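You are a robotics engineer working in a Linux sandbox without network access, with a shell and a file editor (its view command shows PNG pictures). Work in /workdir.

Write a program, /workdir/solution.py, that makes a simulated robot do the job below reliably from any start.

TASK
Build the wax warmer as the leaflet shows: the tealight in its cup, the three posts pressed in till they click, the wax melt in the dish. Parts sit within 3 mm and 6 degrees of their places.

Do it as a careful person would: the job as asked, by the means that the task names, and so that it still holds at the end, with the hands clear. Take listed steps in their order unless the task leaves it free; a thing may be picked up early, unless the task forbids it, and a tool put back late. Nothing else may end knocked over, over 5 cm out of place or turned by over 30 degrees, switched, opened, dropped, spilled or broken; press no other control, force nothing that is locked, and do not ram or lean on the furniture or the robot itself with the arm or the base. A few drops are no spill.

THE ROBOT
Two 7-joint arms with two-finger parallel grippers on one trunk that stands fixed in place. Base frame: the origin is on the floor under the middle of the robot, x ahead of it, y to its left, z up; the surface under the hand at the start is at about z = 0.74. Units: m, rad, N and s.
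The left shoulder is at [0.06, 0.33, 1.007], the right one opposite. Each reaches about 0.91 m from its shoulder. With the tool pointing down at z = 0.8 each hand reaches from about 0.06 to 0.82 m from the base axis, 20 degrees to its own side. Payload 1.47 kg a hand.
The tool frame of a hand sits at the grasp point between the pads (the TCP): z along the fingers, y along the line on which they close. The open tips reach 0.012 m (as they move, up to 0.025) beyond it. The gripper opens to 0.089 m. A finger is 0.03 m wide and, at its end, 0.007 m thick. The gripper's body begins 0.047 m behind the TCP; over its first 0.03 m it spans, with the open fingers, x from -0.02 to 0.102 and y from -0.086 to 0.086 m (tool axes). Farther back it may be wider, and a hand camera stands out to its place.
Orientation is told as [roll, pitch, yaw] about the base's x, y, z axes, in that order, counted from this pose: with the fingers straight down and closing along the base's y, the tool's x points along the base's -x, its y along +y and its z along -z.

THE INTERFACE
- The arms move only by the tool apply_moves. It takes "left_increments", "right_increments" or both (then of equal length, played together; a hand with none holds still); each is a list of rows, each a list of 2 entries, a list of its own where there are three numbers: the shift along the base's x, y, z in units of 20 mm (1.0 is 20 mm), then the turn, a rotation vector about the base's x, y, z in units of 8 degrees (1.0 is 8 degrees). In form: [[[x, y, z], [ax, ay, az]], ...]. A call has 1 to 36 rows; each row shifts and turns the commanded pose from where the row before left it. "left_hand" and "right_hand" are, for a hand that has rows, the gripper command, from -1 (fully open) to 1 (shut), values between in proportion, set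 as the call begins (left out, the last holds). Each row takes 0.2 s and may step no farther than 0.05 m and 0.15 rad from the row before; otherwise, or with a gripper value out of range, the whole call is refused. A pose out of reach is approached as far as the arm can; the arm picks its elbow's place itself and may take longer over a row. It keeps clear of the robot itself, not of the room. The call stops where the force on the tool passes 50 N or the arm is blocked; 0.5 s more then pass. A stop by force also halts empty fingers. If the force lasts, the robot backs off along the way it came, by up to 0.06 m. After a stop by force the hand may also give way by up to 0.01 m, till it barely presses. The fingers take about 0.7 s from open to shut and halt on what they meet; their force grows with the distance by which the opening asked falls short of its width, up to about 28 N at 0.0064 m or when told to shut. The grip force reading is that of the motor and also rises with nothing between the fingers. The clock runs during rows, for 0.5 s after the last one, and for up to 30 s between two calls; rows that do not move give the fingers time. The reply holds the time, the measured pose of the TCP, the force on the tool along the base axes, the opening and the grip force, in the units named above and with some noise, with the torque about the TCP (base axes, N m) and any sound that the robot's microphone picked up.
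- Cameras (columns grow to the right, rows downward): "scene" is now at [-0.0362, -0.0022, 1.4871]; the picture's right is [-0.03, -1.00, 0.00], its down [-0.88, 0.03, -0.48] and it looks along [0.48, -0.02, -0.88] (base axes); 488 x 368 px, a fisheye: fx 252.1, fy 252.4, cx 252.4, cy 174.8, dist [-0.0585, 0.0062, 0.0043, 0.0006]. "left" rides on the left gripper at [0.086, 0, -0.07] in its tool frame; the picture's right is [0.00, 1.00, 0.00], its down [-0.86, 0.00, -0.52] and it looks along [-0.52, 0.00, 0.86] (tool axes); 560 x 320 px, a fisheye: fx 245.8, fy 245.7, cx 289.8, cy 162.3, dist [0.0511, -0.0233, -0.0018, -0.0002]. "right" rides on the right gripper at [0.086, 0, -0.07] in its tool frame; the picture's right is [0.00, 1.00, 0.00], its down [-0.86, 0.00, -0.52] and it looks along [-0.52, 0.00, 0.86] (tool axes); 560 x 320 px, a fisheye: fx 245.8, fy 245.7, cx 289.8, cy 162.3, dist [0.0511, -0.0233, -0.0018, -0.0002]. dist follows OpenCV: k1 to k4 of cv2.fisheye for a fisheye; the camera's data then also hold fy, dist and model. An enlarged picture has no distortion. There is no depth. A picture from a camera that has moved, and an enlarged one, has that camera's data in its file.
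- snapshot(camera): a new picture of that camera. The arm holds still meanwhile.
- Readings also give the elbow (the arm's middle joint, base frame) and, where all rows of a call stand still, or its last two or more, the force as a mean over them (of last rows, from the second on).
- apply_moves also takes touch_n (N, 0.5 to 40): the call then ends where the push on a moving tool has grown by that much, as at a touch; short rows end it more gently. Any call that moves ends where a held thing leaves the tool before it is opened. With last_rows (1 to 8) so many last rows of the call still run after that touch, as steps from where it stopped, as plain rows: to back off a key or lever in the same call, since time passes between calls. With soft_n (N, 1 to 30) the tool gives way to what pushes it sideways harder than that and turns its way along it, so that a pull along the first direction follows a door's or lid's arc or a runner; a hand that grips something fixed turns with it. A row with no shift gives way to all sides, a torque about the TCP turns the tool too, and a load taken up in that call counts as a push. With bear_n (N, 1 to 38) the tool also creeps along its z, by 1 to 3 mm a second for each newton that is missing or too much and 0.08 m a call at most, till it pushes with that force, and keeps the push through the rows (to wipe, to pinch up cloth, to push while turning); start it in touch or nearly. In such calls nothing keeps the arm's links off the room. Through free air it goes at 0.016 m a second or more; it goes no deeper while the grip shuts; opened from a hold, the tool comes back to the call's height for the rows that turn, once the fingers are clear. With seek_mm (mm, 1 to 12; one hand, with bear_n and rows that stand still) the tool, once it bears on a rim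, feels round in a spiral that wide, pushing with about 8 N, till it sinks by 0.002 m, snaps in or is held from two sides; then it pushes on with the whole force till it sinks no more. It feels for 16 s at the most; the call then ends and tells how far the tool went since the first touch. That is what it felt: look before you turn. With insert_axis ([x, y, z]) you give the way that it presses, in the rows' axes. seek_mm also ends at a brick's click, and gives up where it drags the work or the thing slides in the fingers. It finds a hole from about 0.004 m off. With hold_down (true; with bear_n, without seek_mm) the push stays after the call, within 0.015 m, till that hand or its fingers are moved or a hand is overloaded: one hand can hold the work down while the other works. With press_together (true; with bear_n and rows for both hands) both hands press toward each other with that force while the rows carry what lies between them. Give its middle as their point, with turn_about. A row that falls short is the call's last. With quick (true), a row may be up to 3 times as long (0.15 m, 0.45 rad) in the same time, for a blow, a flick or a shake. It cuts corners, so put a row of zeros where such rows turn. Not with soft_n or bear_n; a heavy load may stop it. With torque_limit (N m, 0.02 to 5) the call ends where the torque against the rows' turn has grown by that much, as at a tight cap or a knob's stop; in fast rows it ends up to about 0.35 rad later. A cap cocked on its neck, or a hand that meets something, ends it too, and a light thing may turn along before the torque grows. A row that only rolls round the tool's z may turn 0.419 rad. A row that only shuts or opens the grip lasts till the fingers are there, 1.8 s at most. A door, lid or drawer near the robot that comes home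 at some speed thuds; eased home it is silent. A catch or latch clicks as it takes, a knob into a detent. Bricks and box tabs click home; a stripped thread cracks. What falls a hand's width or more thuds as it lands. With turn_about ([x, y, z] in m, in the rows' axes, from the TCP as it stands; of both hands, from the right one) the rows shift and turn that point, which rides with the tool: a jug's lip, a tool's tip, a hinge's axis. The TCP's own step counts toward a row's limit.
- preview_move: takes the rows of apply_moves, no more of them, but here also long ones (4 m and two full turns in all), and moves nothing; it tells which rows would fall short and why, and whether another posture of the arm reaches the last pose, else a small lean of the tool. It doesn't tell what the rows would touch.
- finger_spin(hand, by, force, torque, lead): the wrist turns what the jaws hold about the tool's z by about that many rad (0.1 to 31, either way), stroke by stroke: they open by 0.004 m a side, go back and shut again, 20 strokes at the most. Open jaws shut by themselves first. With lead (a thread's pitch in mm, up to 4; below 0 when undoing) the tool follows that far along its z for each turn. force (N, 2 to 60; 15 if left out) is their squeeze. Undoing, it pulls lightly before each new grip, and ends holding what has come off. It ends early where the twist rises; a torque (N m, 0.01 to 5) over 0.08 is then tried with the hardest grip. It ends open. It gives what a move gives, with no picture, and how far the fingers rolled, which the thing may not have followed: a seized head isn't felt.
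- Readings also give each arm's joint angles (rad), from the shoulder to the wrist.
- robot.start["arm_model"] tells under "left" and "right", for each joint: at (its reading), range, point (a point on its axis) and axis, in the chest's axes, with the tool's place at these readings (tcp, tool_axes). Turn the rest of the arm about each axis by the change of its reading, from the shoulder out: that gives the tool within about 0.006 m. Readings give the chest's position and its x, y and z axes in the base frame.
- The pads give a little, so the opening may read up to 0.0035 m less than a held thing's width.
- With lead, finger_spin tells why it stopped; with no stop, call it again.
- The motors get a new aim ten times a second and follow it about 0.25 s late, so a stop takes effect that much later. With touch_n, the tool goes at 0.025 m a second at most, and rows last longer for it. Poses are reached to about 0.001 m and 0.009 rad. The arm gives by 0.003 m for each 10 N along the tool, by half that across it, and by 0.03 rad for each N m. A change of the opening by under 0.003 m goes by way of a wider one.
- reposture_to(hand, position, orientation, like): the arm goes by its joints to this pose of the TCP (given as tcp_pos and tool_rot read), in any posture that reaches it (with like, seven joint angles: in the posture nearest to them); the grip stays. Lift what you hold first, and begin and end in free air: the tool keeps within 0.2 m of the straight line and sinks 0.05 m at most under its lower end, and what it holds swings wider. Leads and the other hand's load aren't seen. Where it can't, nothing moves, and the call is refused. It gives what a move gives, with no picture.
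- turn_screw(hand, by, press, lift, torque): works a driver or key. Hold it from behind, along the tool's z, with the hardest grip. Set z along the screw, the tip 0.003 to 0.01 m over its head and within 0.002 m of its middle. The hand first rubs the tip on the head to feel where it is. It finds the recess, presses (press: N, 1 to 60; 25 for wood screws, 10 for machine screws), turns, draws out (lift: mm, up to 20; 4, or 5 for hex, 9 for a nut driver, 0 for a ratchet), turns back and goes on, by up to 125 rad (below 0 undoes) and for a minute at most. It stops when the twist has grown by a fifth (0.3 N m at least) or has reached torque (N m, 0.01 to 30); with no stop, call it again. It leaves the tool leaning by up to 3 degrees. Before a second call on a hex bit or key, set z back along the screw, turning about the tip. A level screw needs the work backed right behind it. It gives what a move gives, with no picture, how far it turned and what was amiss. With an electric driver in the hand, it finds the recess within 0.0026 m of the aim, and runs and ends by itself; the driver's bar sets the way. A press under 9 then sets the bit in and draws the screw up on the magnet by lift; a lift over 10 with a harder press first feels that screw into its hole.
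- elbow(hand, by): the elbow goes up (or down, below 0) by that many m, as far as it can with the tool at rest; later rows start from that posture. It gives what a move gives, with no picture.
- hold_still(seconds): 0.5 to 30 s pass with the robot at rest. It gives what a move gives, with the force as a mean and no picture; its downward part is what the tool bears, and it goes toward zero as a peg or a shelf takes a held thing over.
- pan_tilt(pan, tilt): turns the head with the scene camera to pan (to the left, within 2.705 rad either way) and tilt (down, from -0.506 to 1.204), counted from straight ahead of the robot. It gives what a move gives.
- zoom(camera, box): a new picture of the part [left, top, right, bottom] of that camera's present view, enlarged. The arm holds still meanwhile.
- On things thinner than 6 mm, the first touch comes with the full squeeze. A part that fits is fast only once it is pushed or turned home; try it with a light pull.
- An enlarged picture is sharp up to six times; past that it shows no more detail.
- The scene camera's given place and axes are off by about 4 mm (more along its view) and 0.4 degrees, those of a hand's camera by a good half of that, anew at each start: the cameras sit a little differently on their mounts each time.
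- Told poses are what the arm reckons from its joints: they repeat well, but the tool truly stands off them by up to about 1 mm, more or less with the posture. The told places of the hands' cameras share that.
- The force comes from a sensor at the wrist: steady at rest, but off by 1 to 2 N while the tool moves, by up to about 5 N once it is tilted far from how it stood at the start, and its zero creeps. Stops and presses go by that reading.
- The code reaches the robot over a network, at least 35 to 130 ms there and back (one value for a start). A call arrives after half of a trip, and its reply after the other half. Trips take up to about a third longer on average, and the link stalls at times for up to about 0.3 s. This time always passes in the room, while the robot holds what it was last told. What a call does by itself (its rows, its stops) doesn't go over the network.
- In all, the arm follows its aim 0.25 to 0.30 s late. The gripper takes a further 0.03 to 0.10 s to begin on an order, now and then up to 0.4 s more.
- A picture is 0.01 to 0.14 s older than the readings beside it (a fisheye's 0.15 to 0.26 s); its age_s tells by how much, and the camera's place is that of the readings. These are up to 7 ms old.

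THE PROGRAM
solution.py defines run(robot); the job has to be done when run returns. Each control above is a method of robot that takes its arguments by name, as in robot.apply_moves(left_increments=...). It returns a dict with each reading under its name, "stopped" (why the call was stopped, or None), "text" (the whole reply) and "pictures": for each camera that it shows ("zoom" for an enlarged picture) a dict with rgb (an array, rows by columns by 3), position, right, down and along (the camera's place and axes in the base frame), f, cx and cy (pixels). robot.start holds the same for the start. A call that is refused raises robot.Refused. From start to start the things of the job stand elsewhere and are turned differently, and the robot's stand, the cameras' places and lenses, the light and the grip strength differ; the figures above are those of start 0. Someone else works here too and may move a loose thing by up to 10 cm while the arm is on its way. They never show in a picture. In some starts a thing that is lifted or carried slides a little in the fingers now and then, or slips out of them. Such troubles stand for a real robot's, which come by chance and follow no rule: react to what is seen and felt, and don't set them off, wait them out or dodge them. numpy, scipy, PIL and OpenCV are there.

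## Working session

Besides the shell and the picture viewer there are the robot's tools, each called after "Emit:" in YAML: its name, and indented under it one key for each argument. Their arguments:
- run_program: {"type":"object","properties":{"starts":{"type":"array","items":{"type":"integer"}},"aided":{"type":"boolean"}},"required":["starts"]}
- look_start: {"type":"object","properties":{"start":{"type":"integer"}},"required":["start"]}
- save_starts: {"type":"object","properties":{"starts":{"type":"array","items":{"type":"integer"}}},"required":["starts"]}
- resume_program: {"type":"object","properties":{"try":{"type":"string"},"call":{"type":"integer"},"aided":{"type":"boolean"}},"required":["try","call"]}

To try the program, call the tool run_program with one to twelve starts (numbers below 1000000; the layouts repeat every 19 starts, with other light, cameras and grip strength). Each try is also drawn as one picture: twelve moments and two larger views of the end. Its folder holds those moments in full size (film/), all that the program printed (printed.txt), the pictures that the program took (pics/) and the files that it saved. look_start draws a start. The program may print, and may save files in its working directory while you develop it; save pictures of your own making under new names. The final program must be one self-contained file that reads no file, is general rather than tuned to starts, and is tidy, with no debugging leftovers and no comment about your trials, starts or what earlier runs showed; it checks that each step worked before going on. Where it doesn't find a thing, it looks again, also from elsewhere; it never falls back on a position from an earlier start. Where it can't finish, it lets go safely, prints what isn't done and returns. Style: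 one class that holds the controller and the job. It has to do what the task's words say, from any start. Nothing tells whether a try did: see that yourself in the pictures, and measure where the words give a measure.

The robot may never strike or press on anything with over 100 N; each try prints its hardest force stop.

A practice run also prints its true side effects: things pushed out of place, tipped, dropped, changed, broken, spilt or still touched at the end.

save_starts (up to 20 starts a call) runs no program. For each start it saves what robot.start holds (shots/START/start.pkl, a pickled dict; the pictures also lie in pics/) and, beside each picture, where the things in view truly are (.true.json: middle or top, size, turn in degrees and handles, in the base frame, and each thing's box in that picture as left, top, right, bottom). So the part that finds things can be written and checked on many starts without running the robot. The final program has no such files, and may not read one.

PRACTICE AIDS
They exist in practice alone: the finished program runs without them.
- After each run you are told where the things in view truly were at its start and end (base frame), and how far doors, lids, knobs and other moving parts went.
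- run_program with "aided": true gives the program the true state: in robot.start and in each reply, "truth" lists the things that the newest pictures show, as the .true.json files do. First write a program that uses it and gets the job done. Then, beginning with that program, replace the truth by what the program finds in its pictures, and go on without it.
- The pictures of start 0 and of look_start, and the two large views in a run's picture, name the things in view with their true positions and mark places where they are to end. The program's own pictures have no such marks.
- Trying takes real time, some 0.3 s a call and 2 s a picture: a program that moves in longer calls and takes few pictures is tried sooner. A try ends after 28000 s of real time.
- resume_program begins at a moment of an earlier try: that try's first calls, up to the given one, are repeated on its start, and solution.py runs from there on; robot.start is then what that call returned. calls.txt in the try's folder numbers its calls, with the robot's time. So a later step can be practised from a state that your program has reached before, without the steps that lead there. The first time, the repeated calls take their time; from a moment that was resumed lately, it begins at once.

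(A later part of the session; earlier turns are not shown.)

Emit:
run_program:
  starts: [213,232,246,230,250,251,252,253]
  aided: true

```text
start 213: the program ran to its end; ended at 687 s after 338 calls; force stops 0; side effects: none; picture: runs/039_start213/film.png
truly, at the start (base frame, m): warmer base middle [0.742, -0.137, 0.76], turned 1.0 degrees; amber candle cup middle [0.559, -0.314, 0.753], turned -81.0 degrees; white tealight middle [0.527, -0.15, 0.752], turned 159.0 degrees; three-armed ring middle [0.591, 0.017, 0.754], turned -17.0 degrees; melt dish middle [0.568, -0.45, 0.753], turned -105.0 degrees; flower wax melt middle [0.683, -0.457, 0.749], turned 67.0 degrees; brass post middle [0.737, 0.165, 0.794], turned 90.0 degrees; brass post middle [0.737, 0.105, 0.794], turned 90.0 degrees; brass post middle [0.737, 0.045, 0.794], turned 90.0 degrees; dish board middle [0.675, -0.335, 0.744], turned -90.0 degrees; wax warmer leaflet middle [0.945, -0.152, 0.873], turned -85.0 degrees
truly, at the end (base frame, m): warmer base middle [0.742, -0.137, 0.76], turned 1.0 degrees; amber candle cup middle [0.742, -0.137, 0.773], turned -10.0 degrees; white tealight middle [0.742, -0.136, 0.782], turned 141.0 degrees; three-armed ring middle [0.751, -0.142, 0.849], turned -119.0 degrees; melt dish middle [0.742, -0.138, 0.859], turned -74.0 degrees; flower wax melt middle [0.742, -0.137, 0.867], turned 136.0 degrees; brass post middle [0.704, -0.159, 0.812], turned 76.0 degrees; brass post middle [0.742, -0.093, 0.812], turned 77.0 degrees; brass post middle [0.78, -0.158, 0.812], turned -119.0 degrees; teal t-shirt middle [0.673, 0.434, 0.79], its own corners (two of the hem, then the upper outer ends) [[0.772, 0.391, 0.746], [0.74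, 0.41, 0.745], [0.77, 0.474, 0.775], [0.77, 0.459, 0.748]], the middle of its top edge [0.615, 0.456, 0.822], 12% lying open; washing basket middle [0.67, 0.44, 0.782], turned -90.0 degrees; dish board middle [0.675, -0.335, 0.744], turned -90.0 degrees
The wax warmer is built and all three posts clicked.

start 232: the program ran to its end; ended at 1888 s after 634 calls; force stops 0; side effects: none; picture: runs/039_start232/film.png
truly, at the start (base frame, m): warmer base middle [0.742, -0.137, 0.76], turned 1.0 degrees; amber candle cup middle [0.559, -0.314, 0.753], turned -81.0 degrees; white tealight middle [0.527, -0.15, 0.752], turned 159.0 degrees; three-armed ring middle [0.591, 0.017, 0.754], turned -17.0 degrees; melt dish middle [0.568, -0.45, 0.753], turned -105.0 degrees; flower wax melt middle [0.683, -0.457, 0.749], turned 67.0 degrees; brass post middle [0.737, 0.165, 0.794], turned 90.0 degrees; brass post middle [0.737, 0.105, 0.794], turned 90.0 degrees; brass post middle [0.737, 0.045, 0.794], turned 90.0 degrees; dish board middle [0.675, -0.335, 0.744], turned -90.0 degrees; post board middle [0.675, 0.105, 0.754], turned -90.0 degrees
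truly, at the end (base frame, m): warmer base middle [0.742, -0.137, 0.76], turned 1.0 degrees; amber candle cup middle [0.742, -0.137, 0.773], turned -5.0 degrees; white tealight middle [0.742, -0.137, 0.782], turned 141.0 degrees; three-armed ring middle [0.752, -0.142, 0.849], turned -119.0 degrees; melt dish middle [0.743, -0.136, 0.859], turned -75.0 degrees; flower wax melt middle [0.743, -0.137, 0.867], turned 166.0 degrees; brass post middle [0.704, -0.159, 0.812], turned 76.0 degrees; brass post middle [0.742, -0.093, 0.812], turned 76.0 degrees; brass post middle [0.78, -0.158, 0.812], turned 100.0 degrees; teal t-shirt middle [0.673, 0.434, 0.79], its own corners (two of the hem, then the upper outer ends) [[0.772, 0.391, 0.746], [0.74, 0.41, 0.745], [0.77, 0.474, 0.775], [0.77, 0.459, 0.748]], the middle of its top edge [0.615, 0.456, 0.822], 12% lying open; washing basket middle [0.67, 0.44, 0.782], turned -90.0 degrees; dish board middle [0.675, -0.335, 0.744], turned -90.0 degrees
The wax warmer is built and all three posts clicked.

start 246: the program ran to its end; ended at 402 s after 197 calls; force stops 0; side effects: none; picture: runs/039_start246/film.png
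truly, at the start (base frame, m): warmer base middle [0.714, -0.028, 0.76], turned 100.0 degrees; amber candle cup middle [0.566, -0.202, 0.755], turned -105.0 degrees; white tealight middle [0.728, -0.333, 0.761], turned 53.0 degrees; three-armed ring middle [0.565, 0.016, 0.745], turned 121.0 degrees; melt dish middle [0.526, -0.337, 0.752], turned -75.0 degrees; flower wax melt middle [0.679, -0.188, 0.758], turned -170.0 degrees; brass post middle [0.737, 0.265, 0.794], turned 90.0 degrees; brass post middle [0.737, 0.205, 0.794], turned 90.0 degrees; brass post middle [0.737, 0.145, 0.794], turned 90.0 degrees; post board middle [0.675, 0.205, 0.754], turned -90.0 degrees; dish board middle [0.667, -0.257, 0.744], turned -96.0 degrees; teal t-shirt middle [0.673, 0.534, 0.79], its own corners (two of the hem, then the upper outer ends) [[0.772, 0.491, 0.746], [0.74, 0.51, 0.745], [0.77, 0.574, 0.775], [0.77, 0.559, 0.748]], the middle of its top edge [0.614, 0.556, 0.822], 12% lying open; wax warmer leaflet middle [0.921, 0.089, 0.873], turned -95.0 degrees; washing basket middle [0.67, 0.54, 0.782], turned -90.0 degrees
truly, at the end (base frame, m): warmer base middle [0.714, -0.028, 0.76], turned 100.0 degrees; amber candle cup middle [0.714, -0.028, 0.773], turned -35.0 degrees; white tealight middle [0.714, -0.028, 0.782], turned 81.0 degrees; three-armed ring middle [0.565, 0.016, 0.745], turned 121.0 degrees; melt dish middle [0.526, -0.337, 0.752], turned -75.0 degrees; flower wax melt middle [0.679, -0.188, 0.758], turned -170.0 degrees; brass post middle [0.737, 0.265, 0.794], turned 90.0 degrees; brass post middle [0.737, 0.205, 0.794], turned 90.0 degrees; brass post middle [0.786, 0.016, 0.745], turned 176.0 degrees; teal t-shirt middle [0.673, 0.534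, 0.79], its own corners (two of the hem, then the upper outer ends) [[0.772, 0.491, 0.746], [0.74, 0.51, 0.745], [0.77, 0.574, 0.775], [0.77, 0.559, 0.748]], the middle of its top edge [0.614, 0.556, 0.822], 12% lying open; washing basket middle [0.67, 0.54, 0.782], turned -90.0 degrees; dish board middle [0.667, -0.257, 0.744], turned -96.0 degrees; folded teal t-shirt middle [0.729, -0.579, 0.769], turned -89.0 degrees; folded teal t-shirt middle [0.746, -0.574, 0.749], turned -91.0 degrees; post board middle [0.675, 0.205, 0.754], turned -90.0 degrees
Not done: a post isn't in place; a post isn't in place; a post isn't in place; a ring isn't in place; a dish isn't in place; a melt isn't in place

start 230: the program ran to its end; ended at 582 s after 311 calls; force stops 0; side effects: none; picture: runs/039_start230/film.png
truly, at the start (base frame, m): warmer base middle [0.662, 0.005, 0.76], turned 89.0 degrees; amber candle cup middle [0.616, -0.121, 0.756], turned -177.0 degrees; white tealight middle [0.675, -0.265, 0.761], turned -147.0 degrees; three-armed ring middle [0.507, 0.049, 0.745], turned 94.0 degrees; melt dish middle [0.893, -0.201, 0.752], turned 34.0 degrees; flower wax melt middle [0.502, -0.273, 0.755], turned -65.0 degrees; brass post middle [0.687, 0.315, 0.794], turned 90.0 degrees; brass post middle [0.687, 0.255, 0.794], turned 90.0 degrees; brass post middle [0.687, 0.195, 0.794], turned 90.0 degrees; dish board middle [0.599, -0.207, 0.744], turned -75.0 degrees; teal t-shirt middle [0.623, 0.584, 0.79], its own corners (two of the hem, then the upper outer ends) [[0.722, 0.541, 0.746], [0.69, 0.56, 0.745], [0.72, 0.624, 0.775], [0.72, 0.609, 0.748]], the middle of its top edge [0.564, 0.606, 0.822], 12% lying open; washing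 basket middle [0.62, 0.59, 0.782], turned -90.0 degrees
truly, at the end (base frame, m): warmer base middle [0.662, 0.005, 0.76], turned 89.0 degrees; amber candle cup middle [0.661, 0.005, 0.773], turned -179.0 degrees; white tealight middle [0.661, 0.006, 0.782], turned -133.0 degrees; three-armed ring middle [0.651, 0.005, 0.849], turned 89.0 degrees; melt dish middle [0.662, 0.005, 0.859], turned 62.0 degrees; flower wax melt middle [0.662, 0.005, 0.867], turned -106.0 degrees; brass post middle [0.618, 0.006, 0.812], turned 60.0 degrees; brass post middle [0.683, -0.033, 0.812], turned 96.0 degrees; brass post middle [0.684, 0.043, 0.812], turned 71.0 degrees; teal t-shirt middle [0.623, 0.584, 0.79], its own corners (two of the hem, then the upper outer ends) [[0.722, 0.541, 0.746], [0.69, 0.56, 0.745], [0.72, 0.624, 0.775], [0.72, 0.609, 0.748]], the middle of its top edge [0.564, 0.606, 0.822], 12% lying open; folded teal t-shirt middle [0.679, -0.529, 0.769], turned -89.0 degrees; washing basket middle [0.62, 0.59, 0.782], turned -90.0 degrees; folded teal t-shirt middle [0.696, -0.524, 0.749], turned -91.0 degrees; post board middle [0.625, 0.255, 0.754], turned -90.0 degrees; dish board middle [0.599, -0.207, 0.744], turned -75.0 degrees
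The wax warmer is built and all three posts clicked.

start 250: the program ran to its end; ended at 846 s after 273 calls; force stops 0; side effects: none; picture: runs/039_start250/film.png
truly, at the start (base frame, m): warmer base middle [0.621, 0.005, 0.76], turned -98.0 degrees; amber candle cup middle [0.464, -0.068, 0.747], turned -118.0 degrees; white tealight middle [0.603, -0.116, 0.752], turned -108.0 degrees; three-armed ring middle [0.517, 0.185, 0.752], turned 32.0 degrees; melt dish middle [0.704, -0.319, 0.761], turned -57.0 degrees; flower wax melt middle [0.684, -0.233, 0.758], turned -168.0 degrees; brass post middle [0.687, 0.265, 0.794], turned 90.0 degrees; brass post middle [0.687, 0.205, 0.794], turned 90.0 degrees; brass post middle [0.687, 0.145, 0.794], turned 90.0 degrees; dish board middle [0.64, -0.246, 0.744], turned -92.0 degrees; post board middle [0.625, 0.205, 0.754], turned -90.0 degrees
truly, at the end (base frame, m): warmer base middle [0.621, 0.005, 0.76], turned -98.0 degrees; amber candle cup middle [0.621, 0.005, 0.773], turned -111.0 degrees; white tealight middle [0.621, 0.005, 0.782], turned -70.0 degrees; three-armed ring middle [0.517, 0.185, 0.752], turned 32.0 degrees; melt dish middle [0.704, -0.319, 0.761], turned -57.0 degrees; flower wax melt middle [0.684, -0.233, 0.758], turned -168.0 degrees; brass post middle [0.687, 0.265, 0.794], turned 90.0 degrees; brass post middle [0.687, 0.205, 0.794], turned 90.0 degrees; brass post middle [0.794, 0.001, 0.745], turned -179.0 degrees; teal t-shirt middle [0.623, 0.534, 0.79], its own corners (two of the hem, then the upper outer ends) [[0.722, 0.491, 0.746], [0.69, 0.51, 0.745], [0.72, 0.574, 0.775], [0.72, 0.559, 0.748]], the middle of its top edge [0.564, 0.556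, 0.822], 12% lying open; washing basket middle [0.62, 0.54, 0.782], turned -90.0 degrees; folded teal t-shirt middle [0.679, -0.579, 0.769], turned -89.0 degrees; dish board middle [0.64, -0.246, 0.744], turned -92.0 degrees; folded teal t-shirt middle [0.696, -0.574, 0.749], turned -91.0 degrees; post board middle [0.625, 0.205, 0.754], turned -90.0 degrees
Not done: a post isn't in place; a post isn't in place; a post isn't in place; a ring isn't in place; a dish isn't in place; a melt isn't in place

start 251: the program ran to its end; ended at 1996 s after 480 calls; force stops 0; side effects: none; picture: runs/039_start251/film.png
truly, at the start (base frame, m): warmer base middle [0.742, -0.137, 0.76], turned 1.0 degrees; amber candle cup middle [0.559, -0.314, 0.753], turned -81.0 degrees; white tealight middle [0.527, -0.15, 0.752], turned 159.0 degrees; three-armed ring middle [0.591, 0.017, 0.754], turned -17.0 degrees; melt dish middle [0.568, -0.45, 0.753], turned -105.0 degrees; flower wax melt middle [0.683, -0.457, 0.749], turned 67.0 degrees; brass post middle [0.737, 0.165, 0.794], turned 90.0 degrees; brass post middle [0.737, 0.105, 0.794], turned 90.0 degrees; brass post middle [0.737, 0.045, 0.794], turned 90.0 degrees; post board middle [0.675, 0.105, 0.754], turned -90.0 degrees; teal t-shirt middle [0.673, 0.434, 0.79], its own corners (two of the hem, then the upper outer ends) [[0.772, 0.391, 0.746], [0.74, 0.41, 0.745], [0.77, 0.474, 0.775], [0.77, 0.459, 0.748]], the middle of its top edge [0.615, 0.456, 0.822], 12% lying open; dish board middle [0.675, -0.335, 0.744], turned -90.0 degrees; washing basket middle [0.67, 0.44, 0.782], turned -90.0 degrees
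truly, at the end (base frame, m): warmer base middle [0.742, -0.137, 0.76], turned 1.0 degrees; amber candle cup middle [0.742, -0.137, 0.773], turned -10.0 degrees; white tealight middle [0.743, -0.137, 0.782], turned 141.0 degrees; three-armed ring middle [0.591, 0.017, 0.754], turned -17.0 degrees; melt dish middle [0.568, -0.45, 0.753], turned -105.0 degrees; flower wax melt middle [0.683, -0.457, 0.749], turned 67.0 degrees; brass post middle [0.737, 0.165, 0.794], turned 90.0 degrees; brass post middle [0.737, 0.105, 0.794], turned 90.0 degrees; brass post middle [0.773, -0.121, 0.811], turned 78.0 degrees; teal t-shirt middle [0.673, 0.434, 0.79], its own corners (two of the hem, then the upper outer ends) [[0.772, 0.391, 0.746], [0.74, 0.41, 0.745], [0.77, 0.474, 0.775], [0.77, 0.459, 0.748]], the middle of its top edge [0.615, 0.456, 0.822], 12% lying open; washing basket middle [0.67, 0.44, 0.782], turned -90.0 degrees; dish board middle [0.675, -0.335, 0.744], turned -90.0 degrees
Not done: a post isn't in place; a post isn't in place; a post isn't in place; a ring isn't in place; a dish isn't in place; a melt isn't in place

start 252: the program ran to its end; ended at 651 s after 332 calls; force stops 0; side effects: none; picture: runs/039_start252/film.png
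truly, at the start (base frame, m): warmer base middle [0.456, 0.028, 0.76], turned -24.0 degrees; amber candle cup middle [0.458, -0.278, 0.753], turned -63.0 degrees; white tealight middle [0.556, -0.214, 0.761], turned -161.0 degrees; three-armed ring middle [0.489, 0.255, 0.754], turned -17.0 degrees; melt dish middle [0.642, -0.21, 0.761], turned -100.0 degrees; flower wax melt middle [0.627, 0.037, 0.749], turned 15.0 degrees; brass post middle [0.637, 0.315, 0.794], turned 90.0 degrees; brass post middle [0.637, 0.255, 0.794], turned 90.0 degrees; brass post middle [0.637, 0.195, 0.794], turned 90.0 degrees; post board middle [0.575, 0.255, 0.754], turned -90.0 degrees; dish board middle [0.57, -0.197, 0.744], turned -88.0 degrees; teal t-shirt middle [0.573, 0.584, 0.79], its own corners (two of the hem, then the upper outer ends) [[0.672, 0.541, 0.746], [0.64, 0.56, 0.745], [0.67, 0.624, 0.775], [0.67, 0.609, 0.748]], the middle of its top edge [0.514, 0.606, 0.822], 12% lying open; wax warmer leaflet middle [0.803, -0.038, 0.873], turned -94.0 degrees; washing basket middle [0.57, 0.59, 0.782], turned -90.0 degrees
truly, at the end (base frame, m): warmer base middle [0.456, 0.028, 0.76], turned -24.0 degrees; amber candle cup middle [0.456, 0.029, 0.773], turned -24.0 degrees; white tealight middle [0.457, 0.028, 0.782], turned -139.0 degrees; three-armed ring middle [0.46, 0.038, 0.849], turned -24.0 degrees; melt dish middle [0.457, 0.028, 0.859], turned -34.0 degrees; flower wax melt middle [0.455, 0.028, 0.867], turned 6.0 degrees; brass post middle [0.412, 0.023, 0.812], turned 51.0 degrees; brass post middle [0.473, 0.069, 0.812], turned 113.0 degrees; brass post middle [0.482, -0.007, 0.812], turned 61.0 degrees; teal t-shirt middle [0.573, 0.584, 0.79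], its own corners (two of the hem, then the upper outer ends) [[0.672, 0.541, 0.746], [0.64, 0.56, 0.745], [0.67, 0.624, 0.775], [0.67, 0.609, 0.748]], the middle of its top edge [0.514, 0.606, 0.822], 12% lying open; folded teal t-shirt middle [0.629, -0.529, 0.769], turned -89.0 degrees; washing basket middle [0.57, 0.59, 0.782], turned -90.0 degrees; folded teal t-shirt middle [0.646, -0.524, 0.749], turned -91.0 degrees; post board middle [0.575, 0.255, 0.754], turned -90.0 degrees; dish board middle [0.57, -0.197, 0.744], turned -88.0 degrees
The wax warmer is built and all three posts clicked.

start 253: the program ran to its end; ended at 1700 s after 442 calls; force stops 0; side effects: none; picture: runs/039_start253/film.png
truly, at the start (base frame, m): warmer base middle [0.582, -0.036, 0.76], turned 106.0 degrees; amber candle cup middle [0.711, -0.236, 0.756], turned 138.0 degrees; white tealight middle [0.642, -0.397, 0.757], turned 90.0 degrees; three-armed ring middle [0.614, 0.192, 0.754], turned 174.0 degrees; melt dish middle [0.557, -0.181, 0.758], turned 135.0 degrees; flower wax melt middle [0.418, -0.191, 0.749], turned 78.0 degrees; brass post middle [0.687, 0.215, 0.794], turned 90.0 degrees; brass post middle [0.687, 0.155, 0.794], turned 90.0 degrees; brass post middle [0.687, 0.095, 0.794], turned 90.0 degrees; dish board middle [0.625, -0.285, 0.744], turned -90.0 degrees; teal t-shirt middle [0.623, 0.484, 0.79], its own corners (two of the hem, then the upper outer ends) [[0.722, 0.441, 0.746], [0.69, 0.46, 0.745], [0.72, 0.524, 0.775], [0.72, 0.509, 0.748]], the middle of its top edge [0.565, 0.506, 0.822], 12% lying open; washing basket middle [0.62, 0.49, 0.782], turned -90.0 degrees
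truly, at the end (base frame, m): warmer base middle [0.582, -0.036, 0.76], turned 106.0 degrees; amber candle cup middle [0.582, -0.036, 0.773], turned 133.0 degrees; white tealight middle [0.583, -0.036, 0.782], turned 133.0 degrees; three-armed ring middle [0.614, 0.192, 0.754], turned 174.0 degrees; melt dish middle [0.557, -0.181, 0.758], turned 135.0 degrees; flower wax melt middle [0.418, -0.191, 0.749], turned 78.0 degrees; brass post middle [0.687, 0.215, 0.794], turned 90.0 degrees; brass post middle [0.687, 0.155, 0.794], turned 90.0 degrees; brass post middle [0.793, -0.01, 0.745], turned -10.0 degrees; teal t-shirt middle [0.623, 0.484, 0.79], its own corners (two of the hem, then the upper outer ends) [[0.722, 0.441, 0.746], [0.69, 0.46, 0.745], [0.72, 0.524, 0.775], [0.72, 0.509, 0.748]], the middle of its top edge [0.565, 0.506, 0.822], 12% lying open; washing basket middle [0.62, 0.49, 0.782], turned -90.0 degrees; dish board middle [0.625, -0.285, 0.744], turned -90.0 degrees; folded teal t-shirt middle [0.679, -0.629, 0.769], turned -89.0 degrees; folded teal t-shirt middle [0.696, -0.624, 0.749], turned -91.0 degrees; post board middle [0.625, 0.155, 0.754], turned -90.0 degrees
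Not done: a post isn't in place; a post isn't in place; a post isn't in place; a ring isn't in place; a dish isn't in place; a melt isn't in place
```

```bash
cd /workdir && ./brief.sh runs/039_start{246,250,253} | grep -v -E ' down post' | cut -c1-170
```

```text
== runs/039_start246 546s c197
23s c14 final | err [-0.5 -2.7 0.3] tilt 0.2 0 yaw -0.1
46s c20 spot cup 0.33
100s c24 spot cup 0.33
113s c28 final | err [ 0.7 -0.8 -0.3] tilt 20.9 21
169s c57 final | err [-0.2 -2.1 0.3] tilt 1.1 0
228s c85 final | err [-0.5 0. -0.5] tilt 0.2 0
249s c96 DROP post 7 13 [(array([67., 45., 6.]), 90)]
251s c98 SETBACK drop
262s c103 seated 0.07984583417955335 [-1.8 -3.8 -0. ] 0.9 | err [-55.5 -8.6 66.1] tilt 0.9 90 v019
262s c103 SETBACK the post isn't in its seat
266s c105 inspect right post 0.32 | err [-66.2 -23. 63.6] tilt 31.0 90 v020
278s c109 second left post 0.16 | err [-63.4 -28.2 70.5] tilt 17.2 90 v021
297s c115 spot post 0.5 | err [-28.1 26. 28.4] tilt 48.1 90
307s c117 inspect left post 0.39 | err [-5. 10.5 11.8] tilt 102.1 90 v022
315s c119 second left post 0.43 | err [-0.1 5.1 8. ] tilt 88.6 90 v023
315s c119 final | err [-0.1 5. 7.8] tilt 90.0 90
315s c119 plan left True 1 14.6 lean 19 0 cost 9.0
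320s c121 check 0.4 | err [-1.6 3. 7.6] tilt 90.2 90 v024
326s c125 SETBACK the post isn't between the fingers
335s c130 seated 0.08378783665344043 [-1.8 -3.7 0. ] 1.6 | err [-60. -9.4 66.1] tilt 1.6 90 v026
335s c130 SETBACK the post isn't in its seat
343s c132 inspect right post 0.41 | err [-68.1 -19.9 62.3] tilt 33.2 90 v027
353s c136 second left post 0.14 | err [-64.8 -18.1 64.1] tilt 30.2 90 v028
382s c146 second right post 0.71 | err [ 3.5 2.6 -7.1] tilt 88.7 90 v030
382s c146 final | err [ 3.5 2.6 -7.1] tilt 90.0 90
382s c146 SETBACK the fingers can't get at the post
418s c158 second right post 0.7 | err [ 1.3 2.5 -4.4] tilt 85.8 90 v033
418s c158 final | err [ 1.3 2.5 -4.4] tilt 85.8 90
419s c158 SETBACK the fingers can't get at the post
456s c170 second right post 0.72 | err [ 2.9 2.2 -6.5] tilt 87.9 90 v036
456s c170 final | err [ 2.9 2.2 -6.5] tilt 90.0 90
457s c170 SETBACK the fingers can't get at the post
497s c182 second right post 0.71 | err [ 1.9 2.5 -4.8] tilt 86.0 90 v039
497s c182 final | err [ 1.9 2.5 -4.8] tilt 86.0 90
498s c182 SETBACK the fingers can't get at the post
538s c194 second right post 0.72 | err [ 2.6 1.9 -6.3] tilt 88.0 90 v042
538s c194 final | err [ 2.6 1.9 -6.3] tilt 90.0 90
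538s c194 SETBACK the fingers can't get at the post
546s c197 VERDICT FAIL cu 0.0,-0,0 te 0.0,0,0 ri 144.4,-104,0 di 361.7,-107,0 me 163.8,-109,0 po 249.9,-18,0 po 190.1,-18,0 po 40.4,-67,90 t 401.8
== runs/039_start250 1182s c273
25s c13 final | err [-1.1 -0.8 0.5] tilt 0.4 0 yaw -0.5
88s c25 final | err [-1. 0. 0.6] tilt 0.2 0
153s c55 final | err [-1.4 -0.5 0.2] tilt 1.0 0
208s c85 final | err [-1.4 -0.2 -0.5] tilt 0.3 0
228s c96 DROP post 7 10 [(array([174., -3., 4.]), 90)]
230s c98 SETBACK drop
234s c101 seated 0.07936290452723152 [-4. 0.7 -0. ] 1.0 | err [-135. -3.9 66.6] tilt 0.9 90 v019
234s c101 SETBACK the post isn't in its seat
238s c103 inspect left post 0.27 | err [-119.9 -4.6 71.7] tilt 7.1 90 v020
249s c107 second right post 0.11 | err [-132.5 -5.7 49.2] tilt 177.0 90 v021
307s c117 second left post 0.71 | err [-3.3 0.4 2.8] tilt 90.3 90 v023
307s c117 final | err [-0.9 -0.7 0. ] tilt 90.0 90
324s c117 SETBACK the fingers can't get at the post
344s c123 second right post 0.63 | err [ 0.9 4.6 -5.4] tilt 91.4 90 v025
344s c123 final | err [ 0.9 4.6 -5.4] tilt 90.0 90
344s c123 SETBACK the fingers can't get at the post
354s c127 inspect left post 0.32 | err [-1.2 3.1 6.3] tilt 90.1 90 v026
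362s c131 second right post 0.57 | err [ 1.2 1.3 -6.6] tilt 96.0 90 v027
362s c131 final | err [ 1.2 1.3 -6.6] tilt 96.0 90
362s c131 SETBACK the fingers can't get at the post
372s c135 inspect left post 0.33 | err [-0. 1. 3.5] tilt 90.8 90 v028
382s c139 second right post 0.56 | err [-0. 1.2 -2.9] tilt 92.3 90 v029
382s c139 final | err [-0.8 0. -0. ] tilt 90.0 90
397s c139 SETBACK the fingers can't get at the post
411s c143 inspect left post 0.32 | err [-0.9 3.1 6.1] tilt 90.2 90 v030
422s c147 second right post 0.53 | err [ 2.2 2. -9.3] tilt 104.8 90 v031
473s c153 spot post 0.33 | err [-0.8 0. -0. ] tilt 90.0 90
506s c155 spot post 0.53 | err [-7.9 10.5 24.4] tilt 90.0 90
515s c157 inspect left post 0.31 | err [-1.5 3.1 6.4] tilt 90.0 90 v032
526s c161 second right post 0.44 | err [ 1.5 1.1 -8.3] tilt 74.9 90 v033
536s c165 spot post 0.53 | err [-201.6 -30.6 35.5] tilt 31.6 90
545s c169 inspect right post 0.34 | err [-195.8 -31.8 40.7] tilt 29.6 90 v034
550s c171 second right post 0.17 | err [-187.2 -19.8 60.6] tilt 29.0 90 v035
600s c175 spot post 0.57 | err [-210.5 -54.5 20.6] tilt 61.5 90
615s c179 inspect right post 0.13 | err [-176.1 -21. 43.2] tilt 5.9 90 v036
633s c181 spot post 0.5 | err [-11.6 -29. 24.4] tilt 90.0 90
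659s c187 spot post 0.52 | err [ -83.8 -159.8 -13.5] tilt 31.6 0
665s c189 inspect left post 0.54 | err [ -82.2 -162.2 -8.6] tilt 28.5 0 v038
671s c191 second left post 0.27 | err [ -78.9 -167.3 7.2] tilt 156.7 0 v039
671s c191 final | err [ -78.9 -167.3 7.2] tilt 156.7 0
672s c191 plan right True 1 18.6 lean 41 30 cost 7.0
683s c195 check 0.08944659739342806 | err [ -86.5 -155.6 5.7] tilt 156.8 0 v040
685s c197 SETBACK the post has moved
694s c202 seated 0.06475439031436087 [ 0.6 0.2 -0. ] 1.7 | err [ -82.7 -161.3 18.8] tilt 1.7 0 v042
694s c202 SETBACK the post isn't in its seat
705s c204 inspect left post 0.27 | err [-119.5 -4.7 72.2] tilt 7.4 90 v043
714s c208 second right post 0.12 | err [-133.5 -5.7 50.4] tilt 172.5 90 v044
733s c216 inspect left post 0.31 | err [-1.2 3. 6.1] tilt 90.1 90 v045
741s c220 second right post 0.53 | err [ 2.1 1.7 -9.2] tilt 102.4 90 v046
779s c226 spot post 0.33 | err [-1.7 0.1 0. ] tilt 90.0 90
799s c228 spot post 0.53 | err [-201.1 -30.6 35.6] tilt 31.4 90
810s c232 inspect right post 0.33 | err [-196.1 -32.1 40.4] tilt 30.5 90 v047
814s c234 second right post 0.15 | err [-186.6 -22.2 63.8] tilt 26.7 90 v048
843s c238 spot post 0.45 | err [ -84.4 -158.3 -14. ] tilt 33.1 0
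855s c240 inspect left post 0.52 | err [ -82. -162.3 -7.8] tilt 28.7 0 v049
860s c242 second left post 0.24 | err [ -81.5 -164.5 -11.9] tilt 43.0 0 v050
892s c244 spot post 0.46 | err [-187.8 5. 21.4] tilt 60.3 90
906s c246 inspect left post 0.6 | err [-155.1 -0.2 11.6] tilt 101.6 90 v051
938s c248 spot post 0.33 | err [-187.8 5. 21.4] tilt 60.3 90
956s c252 spot post 0.5 | err [-11.7 -27.7 24.4] tilt 90.0 90
999s c256 spot post 0.33 | err [-11.7 -27.7 24.4] tilt 90.0 90
1041s c260 spot post 0.33 | err [-11.7 -27.7 24.4] tilt 90.0 90
1072s c262 spot post 0.33 | err [-11.7 -27.7 24.4] tilt 90.0 90
1122s c266 spot post 0.33 | err [-11.7 -27.7 24.4] tilt 90.0 90
1164s c268 spot post 0.42 | err [-475.3 -579.2 39.5] tilt 0.2 90
1178s c270 inspect right post 0.02562498757218288 | err [-530.9 -582.6 45.9] tilt 1.1 90 v053
1178s c270 SETBACK the post is nowhere to be seen
1182s c273 VERDICT FAIL cu 0.0,-0,0 te 0.0,0,0 ri 196.9,-97,17 di 334.5,-98,0 me 246.2,-109,0 po 224.2,-18,0 po 166.6,-18,0 po 129.0,-67,90 t 845.6
== runs/039_start253 2272s c442
26s c13 final | err [ 0.6 -0. 0.2] tilt 0.1 0 yaw 0.2
83s c25 final | err [0.5 0.1 0.5] tilt 0.0 0
109s c37 held 0.75 1.37 8,0,0 [ 0.5 0.3 -6.2] | err [0.4 0.3 0.4] tilt 0.9 1 v005
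138s c53 final | err [ 0.1 0.2 -0.4] tilt 15.9 16
199s c82 final | err [-1.9 1.2 -0.5] tilt 0.5 0
220s c92 DROP post 5 10 [(array([214., 33., 5.]), 90)]
222s c94 SETBACK drop
230s c99 seated 0.11 [ 2.8 3.2 -0.1] 0.9 | err [-179.7 -60.2 66.4] tilt 0.9 90 v019
230s c99 SETBACK the post isn't in its seat
234s c101 inspect right post 0.21 | err [ -70.7 -172.6 18.5] tilt 26.4 0 v020
276s c113 second left post 0.59 | err [ 2.3 -1.6 -9.1] tilt 80.2 90 v022
320s c119 spot post 0.33 | err [0.3 0.3 0. ] tilt 90.0 90
355s c127 second left post 0.58 | err [ 2.2 -1.6 -8.1] tilt 81.0 90 v024
389s c131 spot post 0.47 | err [-148.7 -204.6 -14.1] tilt 33.3 0
401s c133 inspect right post 0.32 | err [-144.2 -203.2 -11.5] tilt 27.3 0 v025
409s c135 second right post 0.14 | err [-138.4 -203.9 -1.4] tilt 30.7 0 v026
435s c137 spot post 0.5 | err [-188.3 -49.7 24.8] tilt 54.7 90
445s c139 inspect right post 0.2 | err [-178.8 -62.1 43. ] tilt 31.6 90 v027
460s c143 spot post 0.61 | err [ 6.1 39.2 39.5] tilt 0.0 90
469s c145 inspect left post 0.29 | err [-0.1 4.2 6.3] tilt 89.9 90 v028
479s c149 second right post 0.46 | err [ 1.1 0.5 -2.9] tilt 92.6 90 v029
479s c149 final | err [ 0.3 -0.5 -0. ] tilt 90.0 90
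488s c153 press [-0.04 0.004 0. ] 45 [1.3, 0.1, 1.0]
515s c161 second left post 0.58 | err [ 2. -1.3 -8.6] tilt 81.0 90 v031
549s c167 spot post 0.33 | err [-37.5 3.4 -0. ] tilt 90.0 90
568s c169 spot post 0.7 | err [-133.7 -197.8 -49. ] tilt 90.0 0
641s c177 second left post 0.6 | err [ 2. -1.2 -8.5] tilt 80.6 90 v033
650s c179 spot post 0.55 | err [-21.9 40.3 34. ] tilt 35.9 90
658s c181 inspect left post 0.33 | err [-2. 16.9 6.8] tilt 90.2 90 v034
666s c185 second right post 0.54 | err [ 4.4 13.2 -13.9] tilt 77.0 90 v035
710s c187 spot post 0.49 | err [-186. -50.3 25. ] tilt 54.3 90
727s c189 inspect right post 0.25 | err [-178.2 -56.5 44.1] tilt 29.6 90 v036
733s c191 second right post 0.28 | err [-193.3 -60.4 27.4] tilt 38.3 90 v037
772s c193 spot post 0.38 | err [-149.5 -203.9 -14. ] tilt 33.2 0
786s c195 inspect right post 0.33 | err [-143.3 -201.7 -9.3] tilt 27.1 0 v038
793s c197 second right post 0.14 | err [-147. -206.5 -23.7] tilt 35.6 0 v039
821s c201 spot post 0.33 | err [-149.5 -203.9 -14. ] tilt 33.2 0
854s c205 spot post 0.42 | err [-125.6 -189.4 -9.2] tilt 5.0 0
865s c207 inspect right post 0.37 | err [-141.7 -204.5 -8.4] tilt 32.4 0 v040
870s c209 second right post 0.16 | err [-128.4 -200.3 12.3] tilt 143.9 0 v041
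907s c213 spot post 0.33 | err [-125.6 -189.4 -9.2] tilt 5.0 0
953s c217 spot post 0.33 | err [-125.6 -189.4 -9.2] tilt 5.0 0
1003s c221 spot post 0.38 | err [-114.1 40.4 -35.3] tilt 98.4 0
1019s c223 inspect left post 0.11 | err [-75. 25.6 -3.2] tilt 6.4 0 v042
1066s c227 spot post 0.33 | err [-114.1 40.4 -35.3] tilt 98.4 0
1066s c227 SETBACK the post is nowhere to be seen
1145s c239 second left post 0.58 | err [ 2.2 -1.7 -10. ] tilt 79.5 90 v044
1179s c245 spot post 0.33 | err [-0.4 0.9 0. ] tilt 90.0 90
1220s c247 spot post 0.33 | err [-0.4 0.9 0. ] tilt 90.0 90
1255s c249 spot post 0.33 | err [-0.4 0.9 0. ] tilt 90.0 90
1268s c251 spot post 0.64 | err [ 5.3 39.8 39.5] tilt 0.3 90
1275s c253 inspect left post 0.26 | err [-0.7 16.2 4.3] tilt 91.4 90 v045
1282s c257 second right post 0.44 | err [ 0.3 0.8 -3.6] tilt 92.4 90 v046
1282s c257 final | err [-0.5 -0.1 -0.7] tilt 90.0 90
1290s c261 press [-0.02 0.002 0. ] 45 [0.4, -0.3, 0.9]
1309s c269 second left post 0.57 | err [ 2.1 -0.7 -6.5] tilt 82.4 90 v048
1335s c275 spot post 0.33 | err [-17.4 1.7 -0.7] tilt 90.0 90
1372s c277 spot post 0.47 | err [ -93.9 -151.2 -14. ] tilt 33.0 0
1385s c279 inspect right post 0.34 | err [ -93.6 -144.2 -6.4] tilt 30.4 0 v049
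1391s c281 second right post 0.14 | err [-102.4 -146.1 -24.7] tilt 43.3 0 v050
1436s c289 second left post 0.59 | err [ 2. -0.6 -6.6] tilt 82.4 90 v052
1460s c293 spot post 0.5 | err [-182.7 -49.2 25. ] tilt 54.4 90
1473s c295 inspect right post 0.25 | err [-170.7 -61.5 42.3] tilt 26.2 90 v053
1482s c299 spot post 0.52 | err [-21. 40.7 33.9] tilt 36.2 90
1489s c301 inspect left post 0.35 | err [-1.9 17.1 7.4] tilt 89.9 90 v054
1498s c305 second right post 0.51 | err [ 4.8 12.8 -14. ] tilt 77.4 90 v055
1524s c307 spot post 0.41 | err [ -99.5 -164.6 -12.9] tilt 29.8 0
1534s c309 inspect right post 0.18 | err [-107.3 -176.8 -6. ] tilt 4.0 0 v056
1555s c311 spot post 0.35 | err [-148.1 -204.3 -13.5] tilt 31.5 0
1564s c313 inspect right post 0.33 | err [-143.2 -202.4 -8.5] tilt 28.2 0 v057
1568s c315 second right post 0.13 | err [-138.9 -203.4 -1.9] tilt 31.5 0 v058
1593s c319 spot post 0.33 | err [-148.1 -204.3 -13.5] tilt 31.5 0
1627s c323 spot post 0.33 | err [-148.1 -204.3 -13.5] tilt 31.5 0
1660s c327 spot post 0.33 | err [-148.1 -204.3 -13.5] tilt 31.5 0
1689s c331 spot post 0.33 | err [-148.1 -204.3 -13.5] tilt 31.5 0
1720s c335 spot post 0.36 | err [-113.8 40.2 -35.2] tilt 98.6 0
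1735s c337 inspect left post 0.12 | err [-63.7 22.6 -2.1] tilt 1.4 0 v059
1735s c337 SETBACK the post is nowhere to be seen
1764s c349 second left post 0.57 | err [ 2.3 -1.4 -8.7] tilt 81.1 90 v061
1792s c355 spot post 0.33 | err [0.3 1. 0. ] tilt 90.0 90
1823s c357 spot post 0.33 | err [0.3 1. 0. ] tilt 90.0 90
1850s c359 spot post 0.33 | err [0.3 1. 0. ] tilt 90.0 90
1864s c361 spot post 0.53 | err [-21.3 41.1 33.8] tilt 36.2 90
1872s c363 inspect left post 0.34 | err [-3.1 16.6 9.2] tilt 84.8 90 v062
1880s c367 second right post 0.48 | err [ 4.1 8. -12.4] tilt 85.0 90 v063
1909s c371 spot post 0.39 | err [-114. 40.2 -35.2] tilt 98.6 0
1919s c373 inspect left post 0.13 | err [-63.3 22.7 -2.2] tilt 1.5 0 v064
1942s c375 spot post 0.33 | err [-114. 40.2 -35.2] tilt 98.6 0
1979s c379 spot post 0.44 | err [ -99.9 -164.7 -12.9] tilt 29.9 0
1990s c381 inspect right post 0.23 | err [ -92.2 -149.7 -9.1] tilt 36.4 0 v065
2033s c389 second left post 0.64 | err [ 1.5 1.7 -2. ] tilt 86.1 90 v067
2033s c389 final | err [ 1.5 1.7 -2. ] tilt 86.1 90
2034s c389 SETBACK the fingers can't get at the post
2044s c393 inspect right post 0.39 | err [ 1.4 0.7 -3.1] tilt 92.1 90 v068
2051s c397 second left post 0.58 | err [ 2.8 -1.3 -9.3] tilt 80.7 90 v069
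2074s c403 spot post 0.33 | err [ 1.5 1.7 -2. ] tilt 86.1 90
2105s c405 spot post 0.4 | err [ 1.5 11.9 -0. ] tilt 90.0 90
2123s c411 second left post 0.58 | err [ 2.5 -1.3 -8.7] tilt 80.9 90 v071
2152s c415 spot post 0.38 | err [ -96. -149.5 -12.5] tilt 28.4 0
2164s c417 inspect right post 0.33 | err [ -94.1 -144.2 -7.4] tilt 30.2 0 v072
2169s c419 second right post 0.15 | err [-102.3 -145.7 -26.2] tilt 42.6 0 v073
2194s c421 spot post 0.5 | err [-184.2 -48.3 24.7] tilt 54.9 90
2204s c423 inspect right post 0.1 | err [-224.1 -57.9 44.5] tilt 5.8 90 v074
2234s c427 spot post 0.48 | err [-18.1 49.2 34.9] tilt 33.5 90
2247s c429 inspect left post 0.48 | err [-2.7 6.4 7.6] tilt 89.9 90 v075
2255s c433 second right post 0.45 | err [ 1.1 0.8 -3.6] tilt 92.1 90 v076
2255s c433 final | err [ 0.1 -0.5 -0. ] tilt 90.0 90
2263s c437 press [-0.012 -0.038 0. ] 45 [0.4, -1.3, -0.4]
2272s c442 VERDICT FAIL cu 0.0,-0,0 te 1.0,0,0 ri 219.2,-95,0 di 147.1,-101,22 me 225.7,-118,0 po 228.1,-18,0 po 174.0,-18,0 po 168.6,-67,90 t 1699.9
```

```bash
cd /workdir && ./brief.sh runs/039_start{251,232} | grep -v -E ' down post| spot ' | cut -c1-150 | head -150
```

```text
== runs/039_start251 2697s c480
27s c14 final | err [ 0.6 -1.8 0.2] tilt 0.1 0 yaw -0.5
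99s c26 final | err [ 1. -1.1 -0.3] tilt 14.6 14
166s c55 final | err [ 1.1 -1.2 0.2] tilt 0.7 0
222s c84 final | err [ 1.5 -1.5 -0.5] tilt 0.4 0
239s c94 DROP post 11 13 []
241s c96 SETBACK drop
246s c99 seated 0.09661386309916979 [-3.1 -2.9 -0.1] 1.1 | err [ 4.3 -42.4 0.2] tilt 1.1 0 v019
246s c99 SETBACK the post isn't in its seat
254s c101 inspect right post 0.38 | err [11.2 7.1 5.3] tilt 2.2 0 v020
269s c105 second left post 0.21 | err [ 0.6 -1.8 17.9] tilt 1.3 0 v021
289s c113 inspect right post 0.3 | err [ 4.4 4.3 -61.4] tilt 90.0 0 v022
311s c121 inspect right post 0.15 | err [ 1.2 -1.6 -23.5] tilt 0.1 0 v023
385s c131 inspect right post 0.18 | err [-24.7 6.3 -24.4] tilt 7.7 0 v024
409s c135 inspect right post 0.36 | err [ 11.3 -1.9 -16. ] tilt 4.1 0 v025
813s c157 SETBACK the post is nowhere to be seen
828s c162 seated 0.09092819360168106 [-3.1 -3.1 -0. ] 1.5 | err [ 3.9 -42.1 0.7] tilt 1.5 0 v027
828s c162 SETBACK the post isn't in its seat
833s c164 inspect right post 0.39 | err [11.7 7.2 5.5] tilt 2.7 0 v028
842s c168 second left post 0.21 | err [ 0.3 -1.5 19.5] tilt 0.3 0 v029
862s c176 inspect right post 0.31 | err [ 7.6 9.9 -61.5] tilt 90.0 0 v030
880s c184 inspect right post 0.32 | err [ 7.5 9.6 -61.6] tilt 90.0 0 v031
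899s c192 inspect right post 0.33 | err [ 7.4 9.7 -61.7] tilt 90.0 0 v032
914s c196 inspect right post 0.29 | err [ 9. 9.3 -60.9] tilt 89.9 0 v033
929s c200 inspect right post 0.31 | err [ 8.6 11.6 -61.5] tilt 89.9 0 v034
1258s c222 SETBACK the post is nowhere to be seen
1271s c227 seated 0.11 [-2.7 -3.5 -0. ] 2.2 | err [ 4.3 -41.8 0.6] tilt 2.2 0 v036
1271s c227 SETBACK the post isn't in its seat
1275s c229 inspect right post 0.37 | err [11.2 6.8 4.1] tilt 1.0 0 v037
1283s c233 second left post 0.31 | err [-0.6 2.1 7.4] tilt 1.1 0 v038
1299s c241 inspect right post 0.28 | err [ 11. 13. -61.5] tilt 89.9 0 v039
1317s c249 inspect right post 0.29 | err [ 10. 13. -61.5] tilt 89.9 0 v040
1333s c257 inspect right post 0.28 | err [ 6.6 13.9 -61.2] tilt 90.0 0 v041
1357s c261 inspect right post 0.27 | err [ 16.6 2.3 -61.9] tilt 89.9 0 v042
1371s c265 inspect right post 0.26 | err [ 7.9 26. -61.7] tilt 90.2 0 v043
1382s c269 second left post 0.07644351305962772 | err [ 1.6 22.5 -49.4] tilt 66.1 0 v044
1624s c293 SETBACK the post is nowhere to be seen
1639s c298 seated 0.1 [-2.8 -3. -0.1] 1.0 | err [ 4.5 -42.7 0.5] tilt 1.0 0 v046
1639s c298 SETBACK the post isn't in its seat
1643s c300 inspect right post 0.38 | err [11.4 7.2 4.1] tilt 0.6 0 v047
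1651s c304 second left post 0.24 | err [-1.4 4.4 13. ] tilt 1.9 0 v048
1699s c314 inspect right post 0.31 | err [ 19.3 -10.8 -62. ] tilt 90.0 0 v049
1721s c318 inspect right post 0.33 | err [ 10.2 -0.9 -53.8] tilt 79.6 0 v050
1979s c340 SETBACK the post is nowhere to be seen
1991s c345 seated 0.09865597792669656 [-2.8 -3.3 -0. ] 1.8 | err [ 4.2 -41.6 0.3] tilt 1.8 0 v052
1991s c345 SETBACK the post isn't in its seat
1994s c347 inspect right post 0.37 | err [11.1 7. 3.9] tilt 0.6 0 v053
2002s c351 second left post 0.25 | err [-1.2 3.9 11.7] tilt 1.7 0 v054
2017s c359 inspect right post 0.29 | err [ 8.1 12.9 -61.1] tilt 90.0 0 v055
2031s c367 inspect right post 0.3 | err [ 8.2 12.8 -61.4] tilt 90.0 0 v056
2045s c375 inspect right post 0.29 | err [ 8.1 11.9 -61.2] tilt 90.0 0 v057
2061s c379 inspect right post 0.28 | err [ 9.4 8.7 -61. ] tilt 89.9 0 v058
2071s c383 inspect right post 0.26 | err [ 2.6 14.2 -61.1] tilt 89.7 0 v059
2309s c405 SETBACK the post is nowhere to be seen
2321s c410 seated 0.1 [-2.7 -3.2 -0.1] 1.0 | err [ 4.3 -42.6 0.5] tilt 1.0 0 v061
2321s c410 SETBACK the post isn't in its seat
2325s c412 inspect right post 0.37 | err [12.1 7.7 4.9] tilt 3.5 0 v062
2336s c416 second left post 0.2 | err [ 0.3 -0.7 22.1] tilt 1.2 0 v063
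2351s c424 inspect right post 0.27 | err [ 13.8 13. -61.7] tilt 90.1 0 v064
2365s c432 inspect right post 0.15 | err [ 2.2 -3. -25.1] tilt 5.7 0 v065
2404s c442 inspect right post 0.44 | err [ 3.4 -1.6 -10.3] tilt 5.8 0 v066
2419s c446 inspect right post 0.27 | err [ 16.5 4.3 -52.4] tilt 77.6 0 v067
2430s c450 inspect right post 0.26 | err [ 3.5 22.9 -60.7] tilt 90.1 0 v068
2682s c472 SETBACK the post is nowhere to be seen
2694s c477 seated 0.09903037217094454 [-2.7 -3.3 -0.1] 1.8 | err [ 4.1 -42. 0.6] tilt 1.8 0 v070
2694s c477 SETBACK the post isn't in its seat
2697s c480 VERDICT FAIL cu 0.0,-0,0 te 1.0,0,0 ri 204.7,-95,11 di 358.1,-106,3 me 325.4,-118,0 po 258.0,-18,0 po 198.1,-18,0 po -9.1,-1,0 t 1995.5
== runs/039_start232 2490s c634
22s c13 final | err [-0.3 -0.7 0.1] tilt 0.0 0 yaw -0.3
104s c25 final | err [ 0.3 -0.2 -0.3] tilt 14.4 14
167s c54 final | err [ 0.2 -0.8 0.2] tilt 0.9 0
227s c83 final | err [-0. -0.2 -0.5] tilt 0.4 0
245s c93 DROP post 11 13 []
247s c95 SETBACK drop
251s c98 seated 0.09964249158056276 [-3. -3. -0.] 1.2 | err [ 5.3 -49.6 0.5] tilt 1.2 0 v019
251s c98 SETBACK the post isn't in its seat
255s c100 inspect right post 0.33 | err [9.3 8.8 4.1] tilt 0.6 0 v020
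264s c104 second left post 0.21 | err [-1.4 -1.5 21.8] tilt 1.9 0 v021
297s c112 inspect right post 0.25 | err [ 3.8 6.6 -54.5] tilt 80.5 0 v022
312s c116 second left post 0.08006553792207315 | err [ -4.9 -0.2 -34.6] tilt 100.3 0 v023
386s c126 inspect right post 0.38 | err [ 7. -43.8 -20.7] tilt 29.8 0 v024
411s c130 inspect right post 0.32 | err [ 9.7 -3.2 -61. ] tilt 89.9 0 v025
584s c144 inspect right post 0.09037601807877849 | err [ 4.4 -52.2 -24.2] tilt 27.4 0 v026
786s c154 SETBACK the post is nowhere to be seen
801s c159 seated 0.0917446753571047 [-2.8 -2.8 -0.1] 1.6 | err [ 5.2 -49.7 0.3] tilt 1.6 0 v028
801s c159 SETBACK the post isn't in its seat
805s c161 inspect right post 0.34 | err [9.2 9.3 5.5] tilt 3.8 0 v029
815s c165 second left post 0.22 | err [-0.6 -2.2 21.5] tilt 2.5 0 v030
839s c173 inspect right post 0.3 | err [ 4.5 7. -61.5] tilt 90.0 0 v031
855s c181 inspect right post 0.28 | err [ 2.3 4.2 -52.4] tilt 76.6 0 v032
864s c185 second left post 0.08073098103539302 | err [ -6.9 0.5 -37. ] tilt 103.0 0 v033
930s c195 inspect right post 0.35 | err [ 23.8 18.3 -26.3] tilt 30.9 0 v034
938s c199 second left post 0.13 | err [ 8.8 7.8 -4. ] tilt 164.0 0 v035
1000s c205 inspect right post 0.29 | err [-14.2 -35.6 -22.6] tilt 5.1 0 v036
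1027s c209 inspect right post 0.28 | err [ 6.9 -0.4 -17.5] tilt 4.6 0 v037
1211s c225 inspect right post 0.0794145945561783 | err [-15.2 -60.1 -22.7] tilt 1.1 0 v038
1304s c233 SETBACK the post is nowhere to be seen
1316s c238 seated 0.11 [-3.1 -2.9 -0.1] 1.5 | err [ 5.1 -49.7 0.4] tilt 1.5 0 v040
1316s c238 SETBACK the post isn't in its seat
1320s c240 inspect right post 0.34 | err [9.6 9. 5.6] tilt 3.5 0 v041
1330s c244 second left post 0.22 | err [-0.6 -2.4 20.7] tilt 1.8 0 v042
1349s c252 inspect right post 0.3 | err [ 3. 3.8 -61.9] tilt 90.0 0 v043
1365s c260 inspect right post 0.28 | err [ 2.9 3.9 -62. ] tilt 90.0 0 v044
1389s c268 inspect right post 0.3 | err [ 4.3 7.2 -61.6] tilt 90.0 0 v045
1408s c272 inspect right post 0.35 | err [ 24.1 19. -25.9] tilt 31.5 0 v046
1418s c276 second left post 0.06991483353376615 | err [12.8 10.4 -5.8] tilt 142.9 0 v047
1437s c282 inspect right post 0.25 | err [ 5.5 -46.3 -21.8] tilt 29.8 0 v048
1454s c286 inspect right post 0.32 | err [ 11.3 4.8 -61.9] tilt 89.9 0 v049
1583s c302 inspect right post 0.35 | err [ 9.4 -46.5 -29.6] tilt 43.2 0 v050
1591s c306 second left post 0.1 | err [ 3.2 -50.6 -24.6] tilt 136.3 0 v051
1681s c316 SETBACK the post is nowhere to be seen
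1694s c321 seated 0.09593666061499302 [-3.1 -3.1 -0.1] 1.2 | err [ 5.7 -49.7 0.3] tilt 1.2 0 v053
1694s c321 SETBACK the post isn't in its seat
1697s c323 inspect right post 0.35 | err [9.5 9.4 5.7] tilt 3.4 0 v054
1705s c327 second left post 0.25 | err [-2. 1.3 14. ] tilt 179.8 0 v055
1722s c335 inspect right post 0.28 | err [ 3.2 4.5 -61.9] tilt 90.0 0 v056
1738s c343 inspect right post 0.3 | err [ 2.6 6. -61.8] tilt 90.0 0 v057
1755s c351 inspect right post 0.29 | err [ 2.6 3.9 -62.2] tilt 90.0 0 v058
1774s c355 inspect right post 0.35 | err [ 24.7 18.8 -26.9] tilt 31.5 0 v059
1783s c359 second left post 0.0858380793563003 | err [17.8 7.2 -6.5] tilt 38.5 0 v060
1832s c365 inspect right post 0.31 | err [ 2.7 -46.6 -20.5] tilt 30.2 0 v061
1850s c369 inspect right post 0.46 | err [ 13.6 -29.9 -61.4] tilt 89.9 0 v062
1986s c385 inspect right post 0.1 | err [ 1.8 -51.1 -20.6] tilt 3.3 0 v063
2068s c393 SETBACK the post is nowhere to be seen
2080s c398 seated 0.1 [-3. -2.9 -0. ] 1.5 | err [ 5. -49.4 0.6] tilt 1.5 0 v065
2080s c398 SETBACK the post isn't in its seat
2083s c400 inspect right post 0.34 | err [9.9 9.5 5.5] tilt 3.7 0 v066
2091s c404 second left post 0.23 | err [ 0.4 -3.9 15.9] tilt 0.7 0 v067
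2107s c412 inspect right post 0.28 | err [ 2.9 3.5 -61.8] tilt 90.0 0 v068
2122s c420 inspect right post 0.29 | err [ 3.4 6.5 -61.5] tilt 90.0 0 v069
2136s c428 inspect right post 0.26 | err [ 1.2 3. -61.6] tilt 90.0 0 v070
2154s c432 inspect right post 0.32 | err [ 8. 6.1 -19.5] tilt 2.8 0 v071
2162s c436 second left post 0.53 | err [-1.1 -1.8 -3.3] tilt 0.3 0 v072
2162s c436 final | err [-1.1 -1.8 -3.3] tilt 0.3 0
2163s c436 plan left True 1 10.0 lean 50 50 cost 0.0
2166s c438 check 0.51 | err [-2.1 0.7 -3.1] tilt 0.6 0 v073
2187s c448 held 0.87 1.45 -4,0,0 [-0.4 0.2 4. ] | err [-2. 0.4 1.3] tilt 0.1 0 v075
2215s c464 final | err [-0.1 -0.4 -0.5] tilt 0.4 0
2227s c474 DROP post 8 12 []
2229s c476 SETBACK drop
2233s c479 seated 0.07006935966768763 [-3. -3.1 -0.1] 0.8 | err [ 1. -65.7 26.4] tilt 0.8 0 v082
2233s c479 SETBACK the post isn't in its seat
2236s c481 inspect right post 0.28 | err [-39.1 39.8 -36.6] tilt 89.7 0 v083
2242s c484 second right post 0.31 | err [-38.4 43.1 -41. ] tilt 113.7 0 v084
2260s c492 final | err [ 0.3 -0.7 -0.5] tilt 0.2 0
2310s c522 final | err [-1.6 0.6 -0.5] tilt 0.5 0
2311s c522 plan left True 2 5.1 lean 30 30 cost 0.0
2369s c552 final | err [ 0.7 -0.8 -0.9] tilt 10.9 11 yaw 0.5
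2415s c581 final | err [-0.2 -0.6 -0.1] tilt 2.9 3
2459s c610 final | err [-0.6 0. 0.3] tilt 0.6 0 yaw -0.3
```

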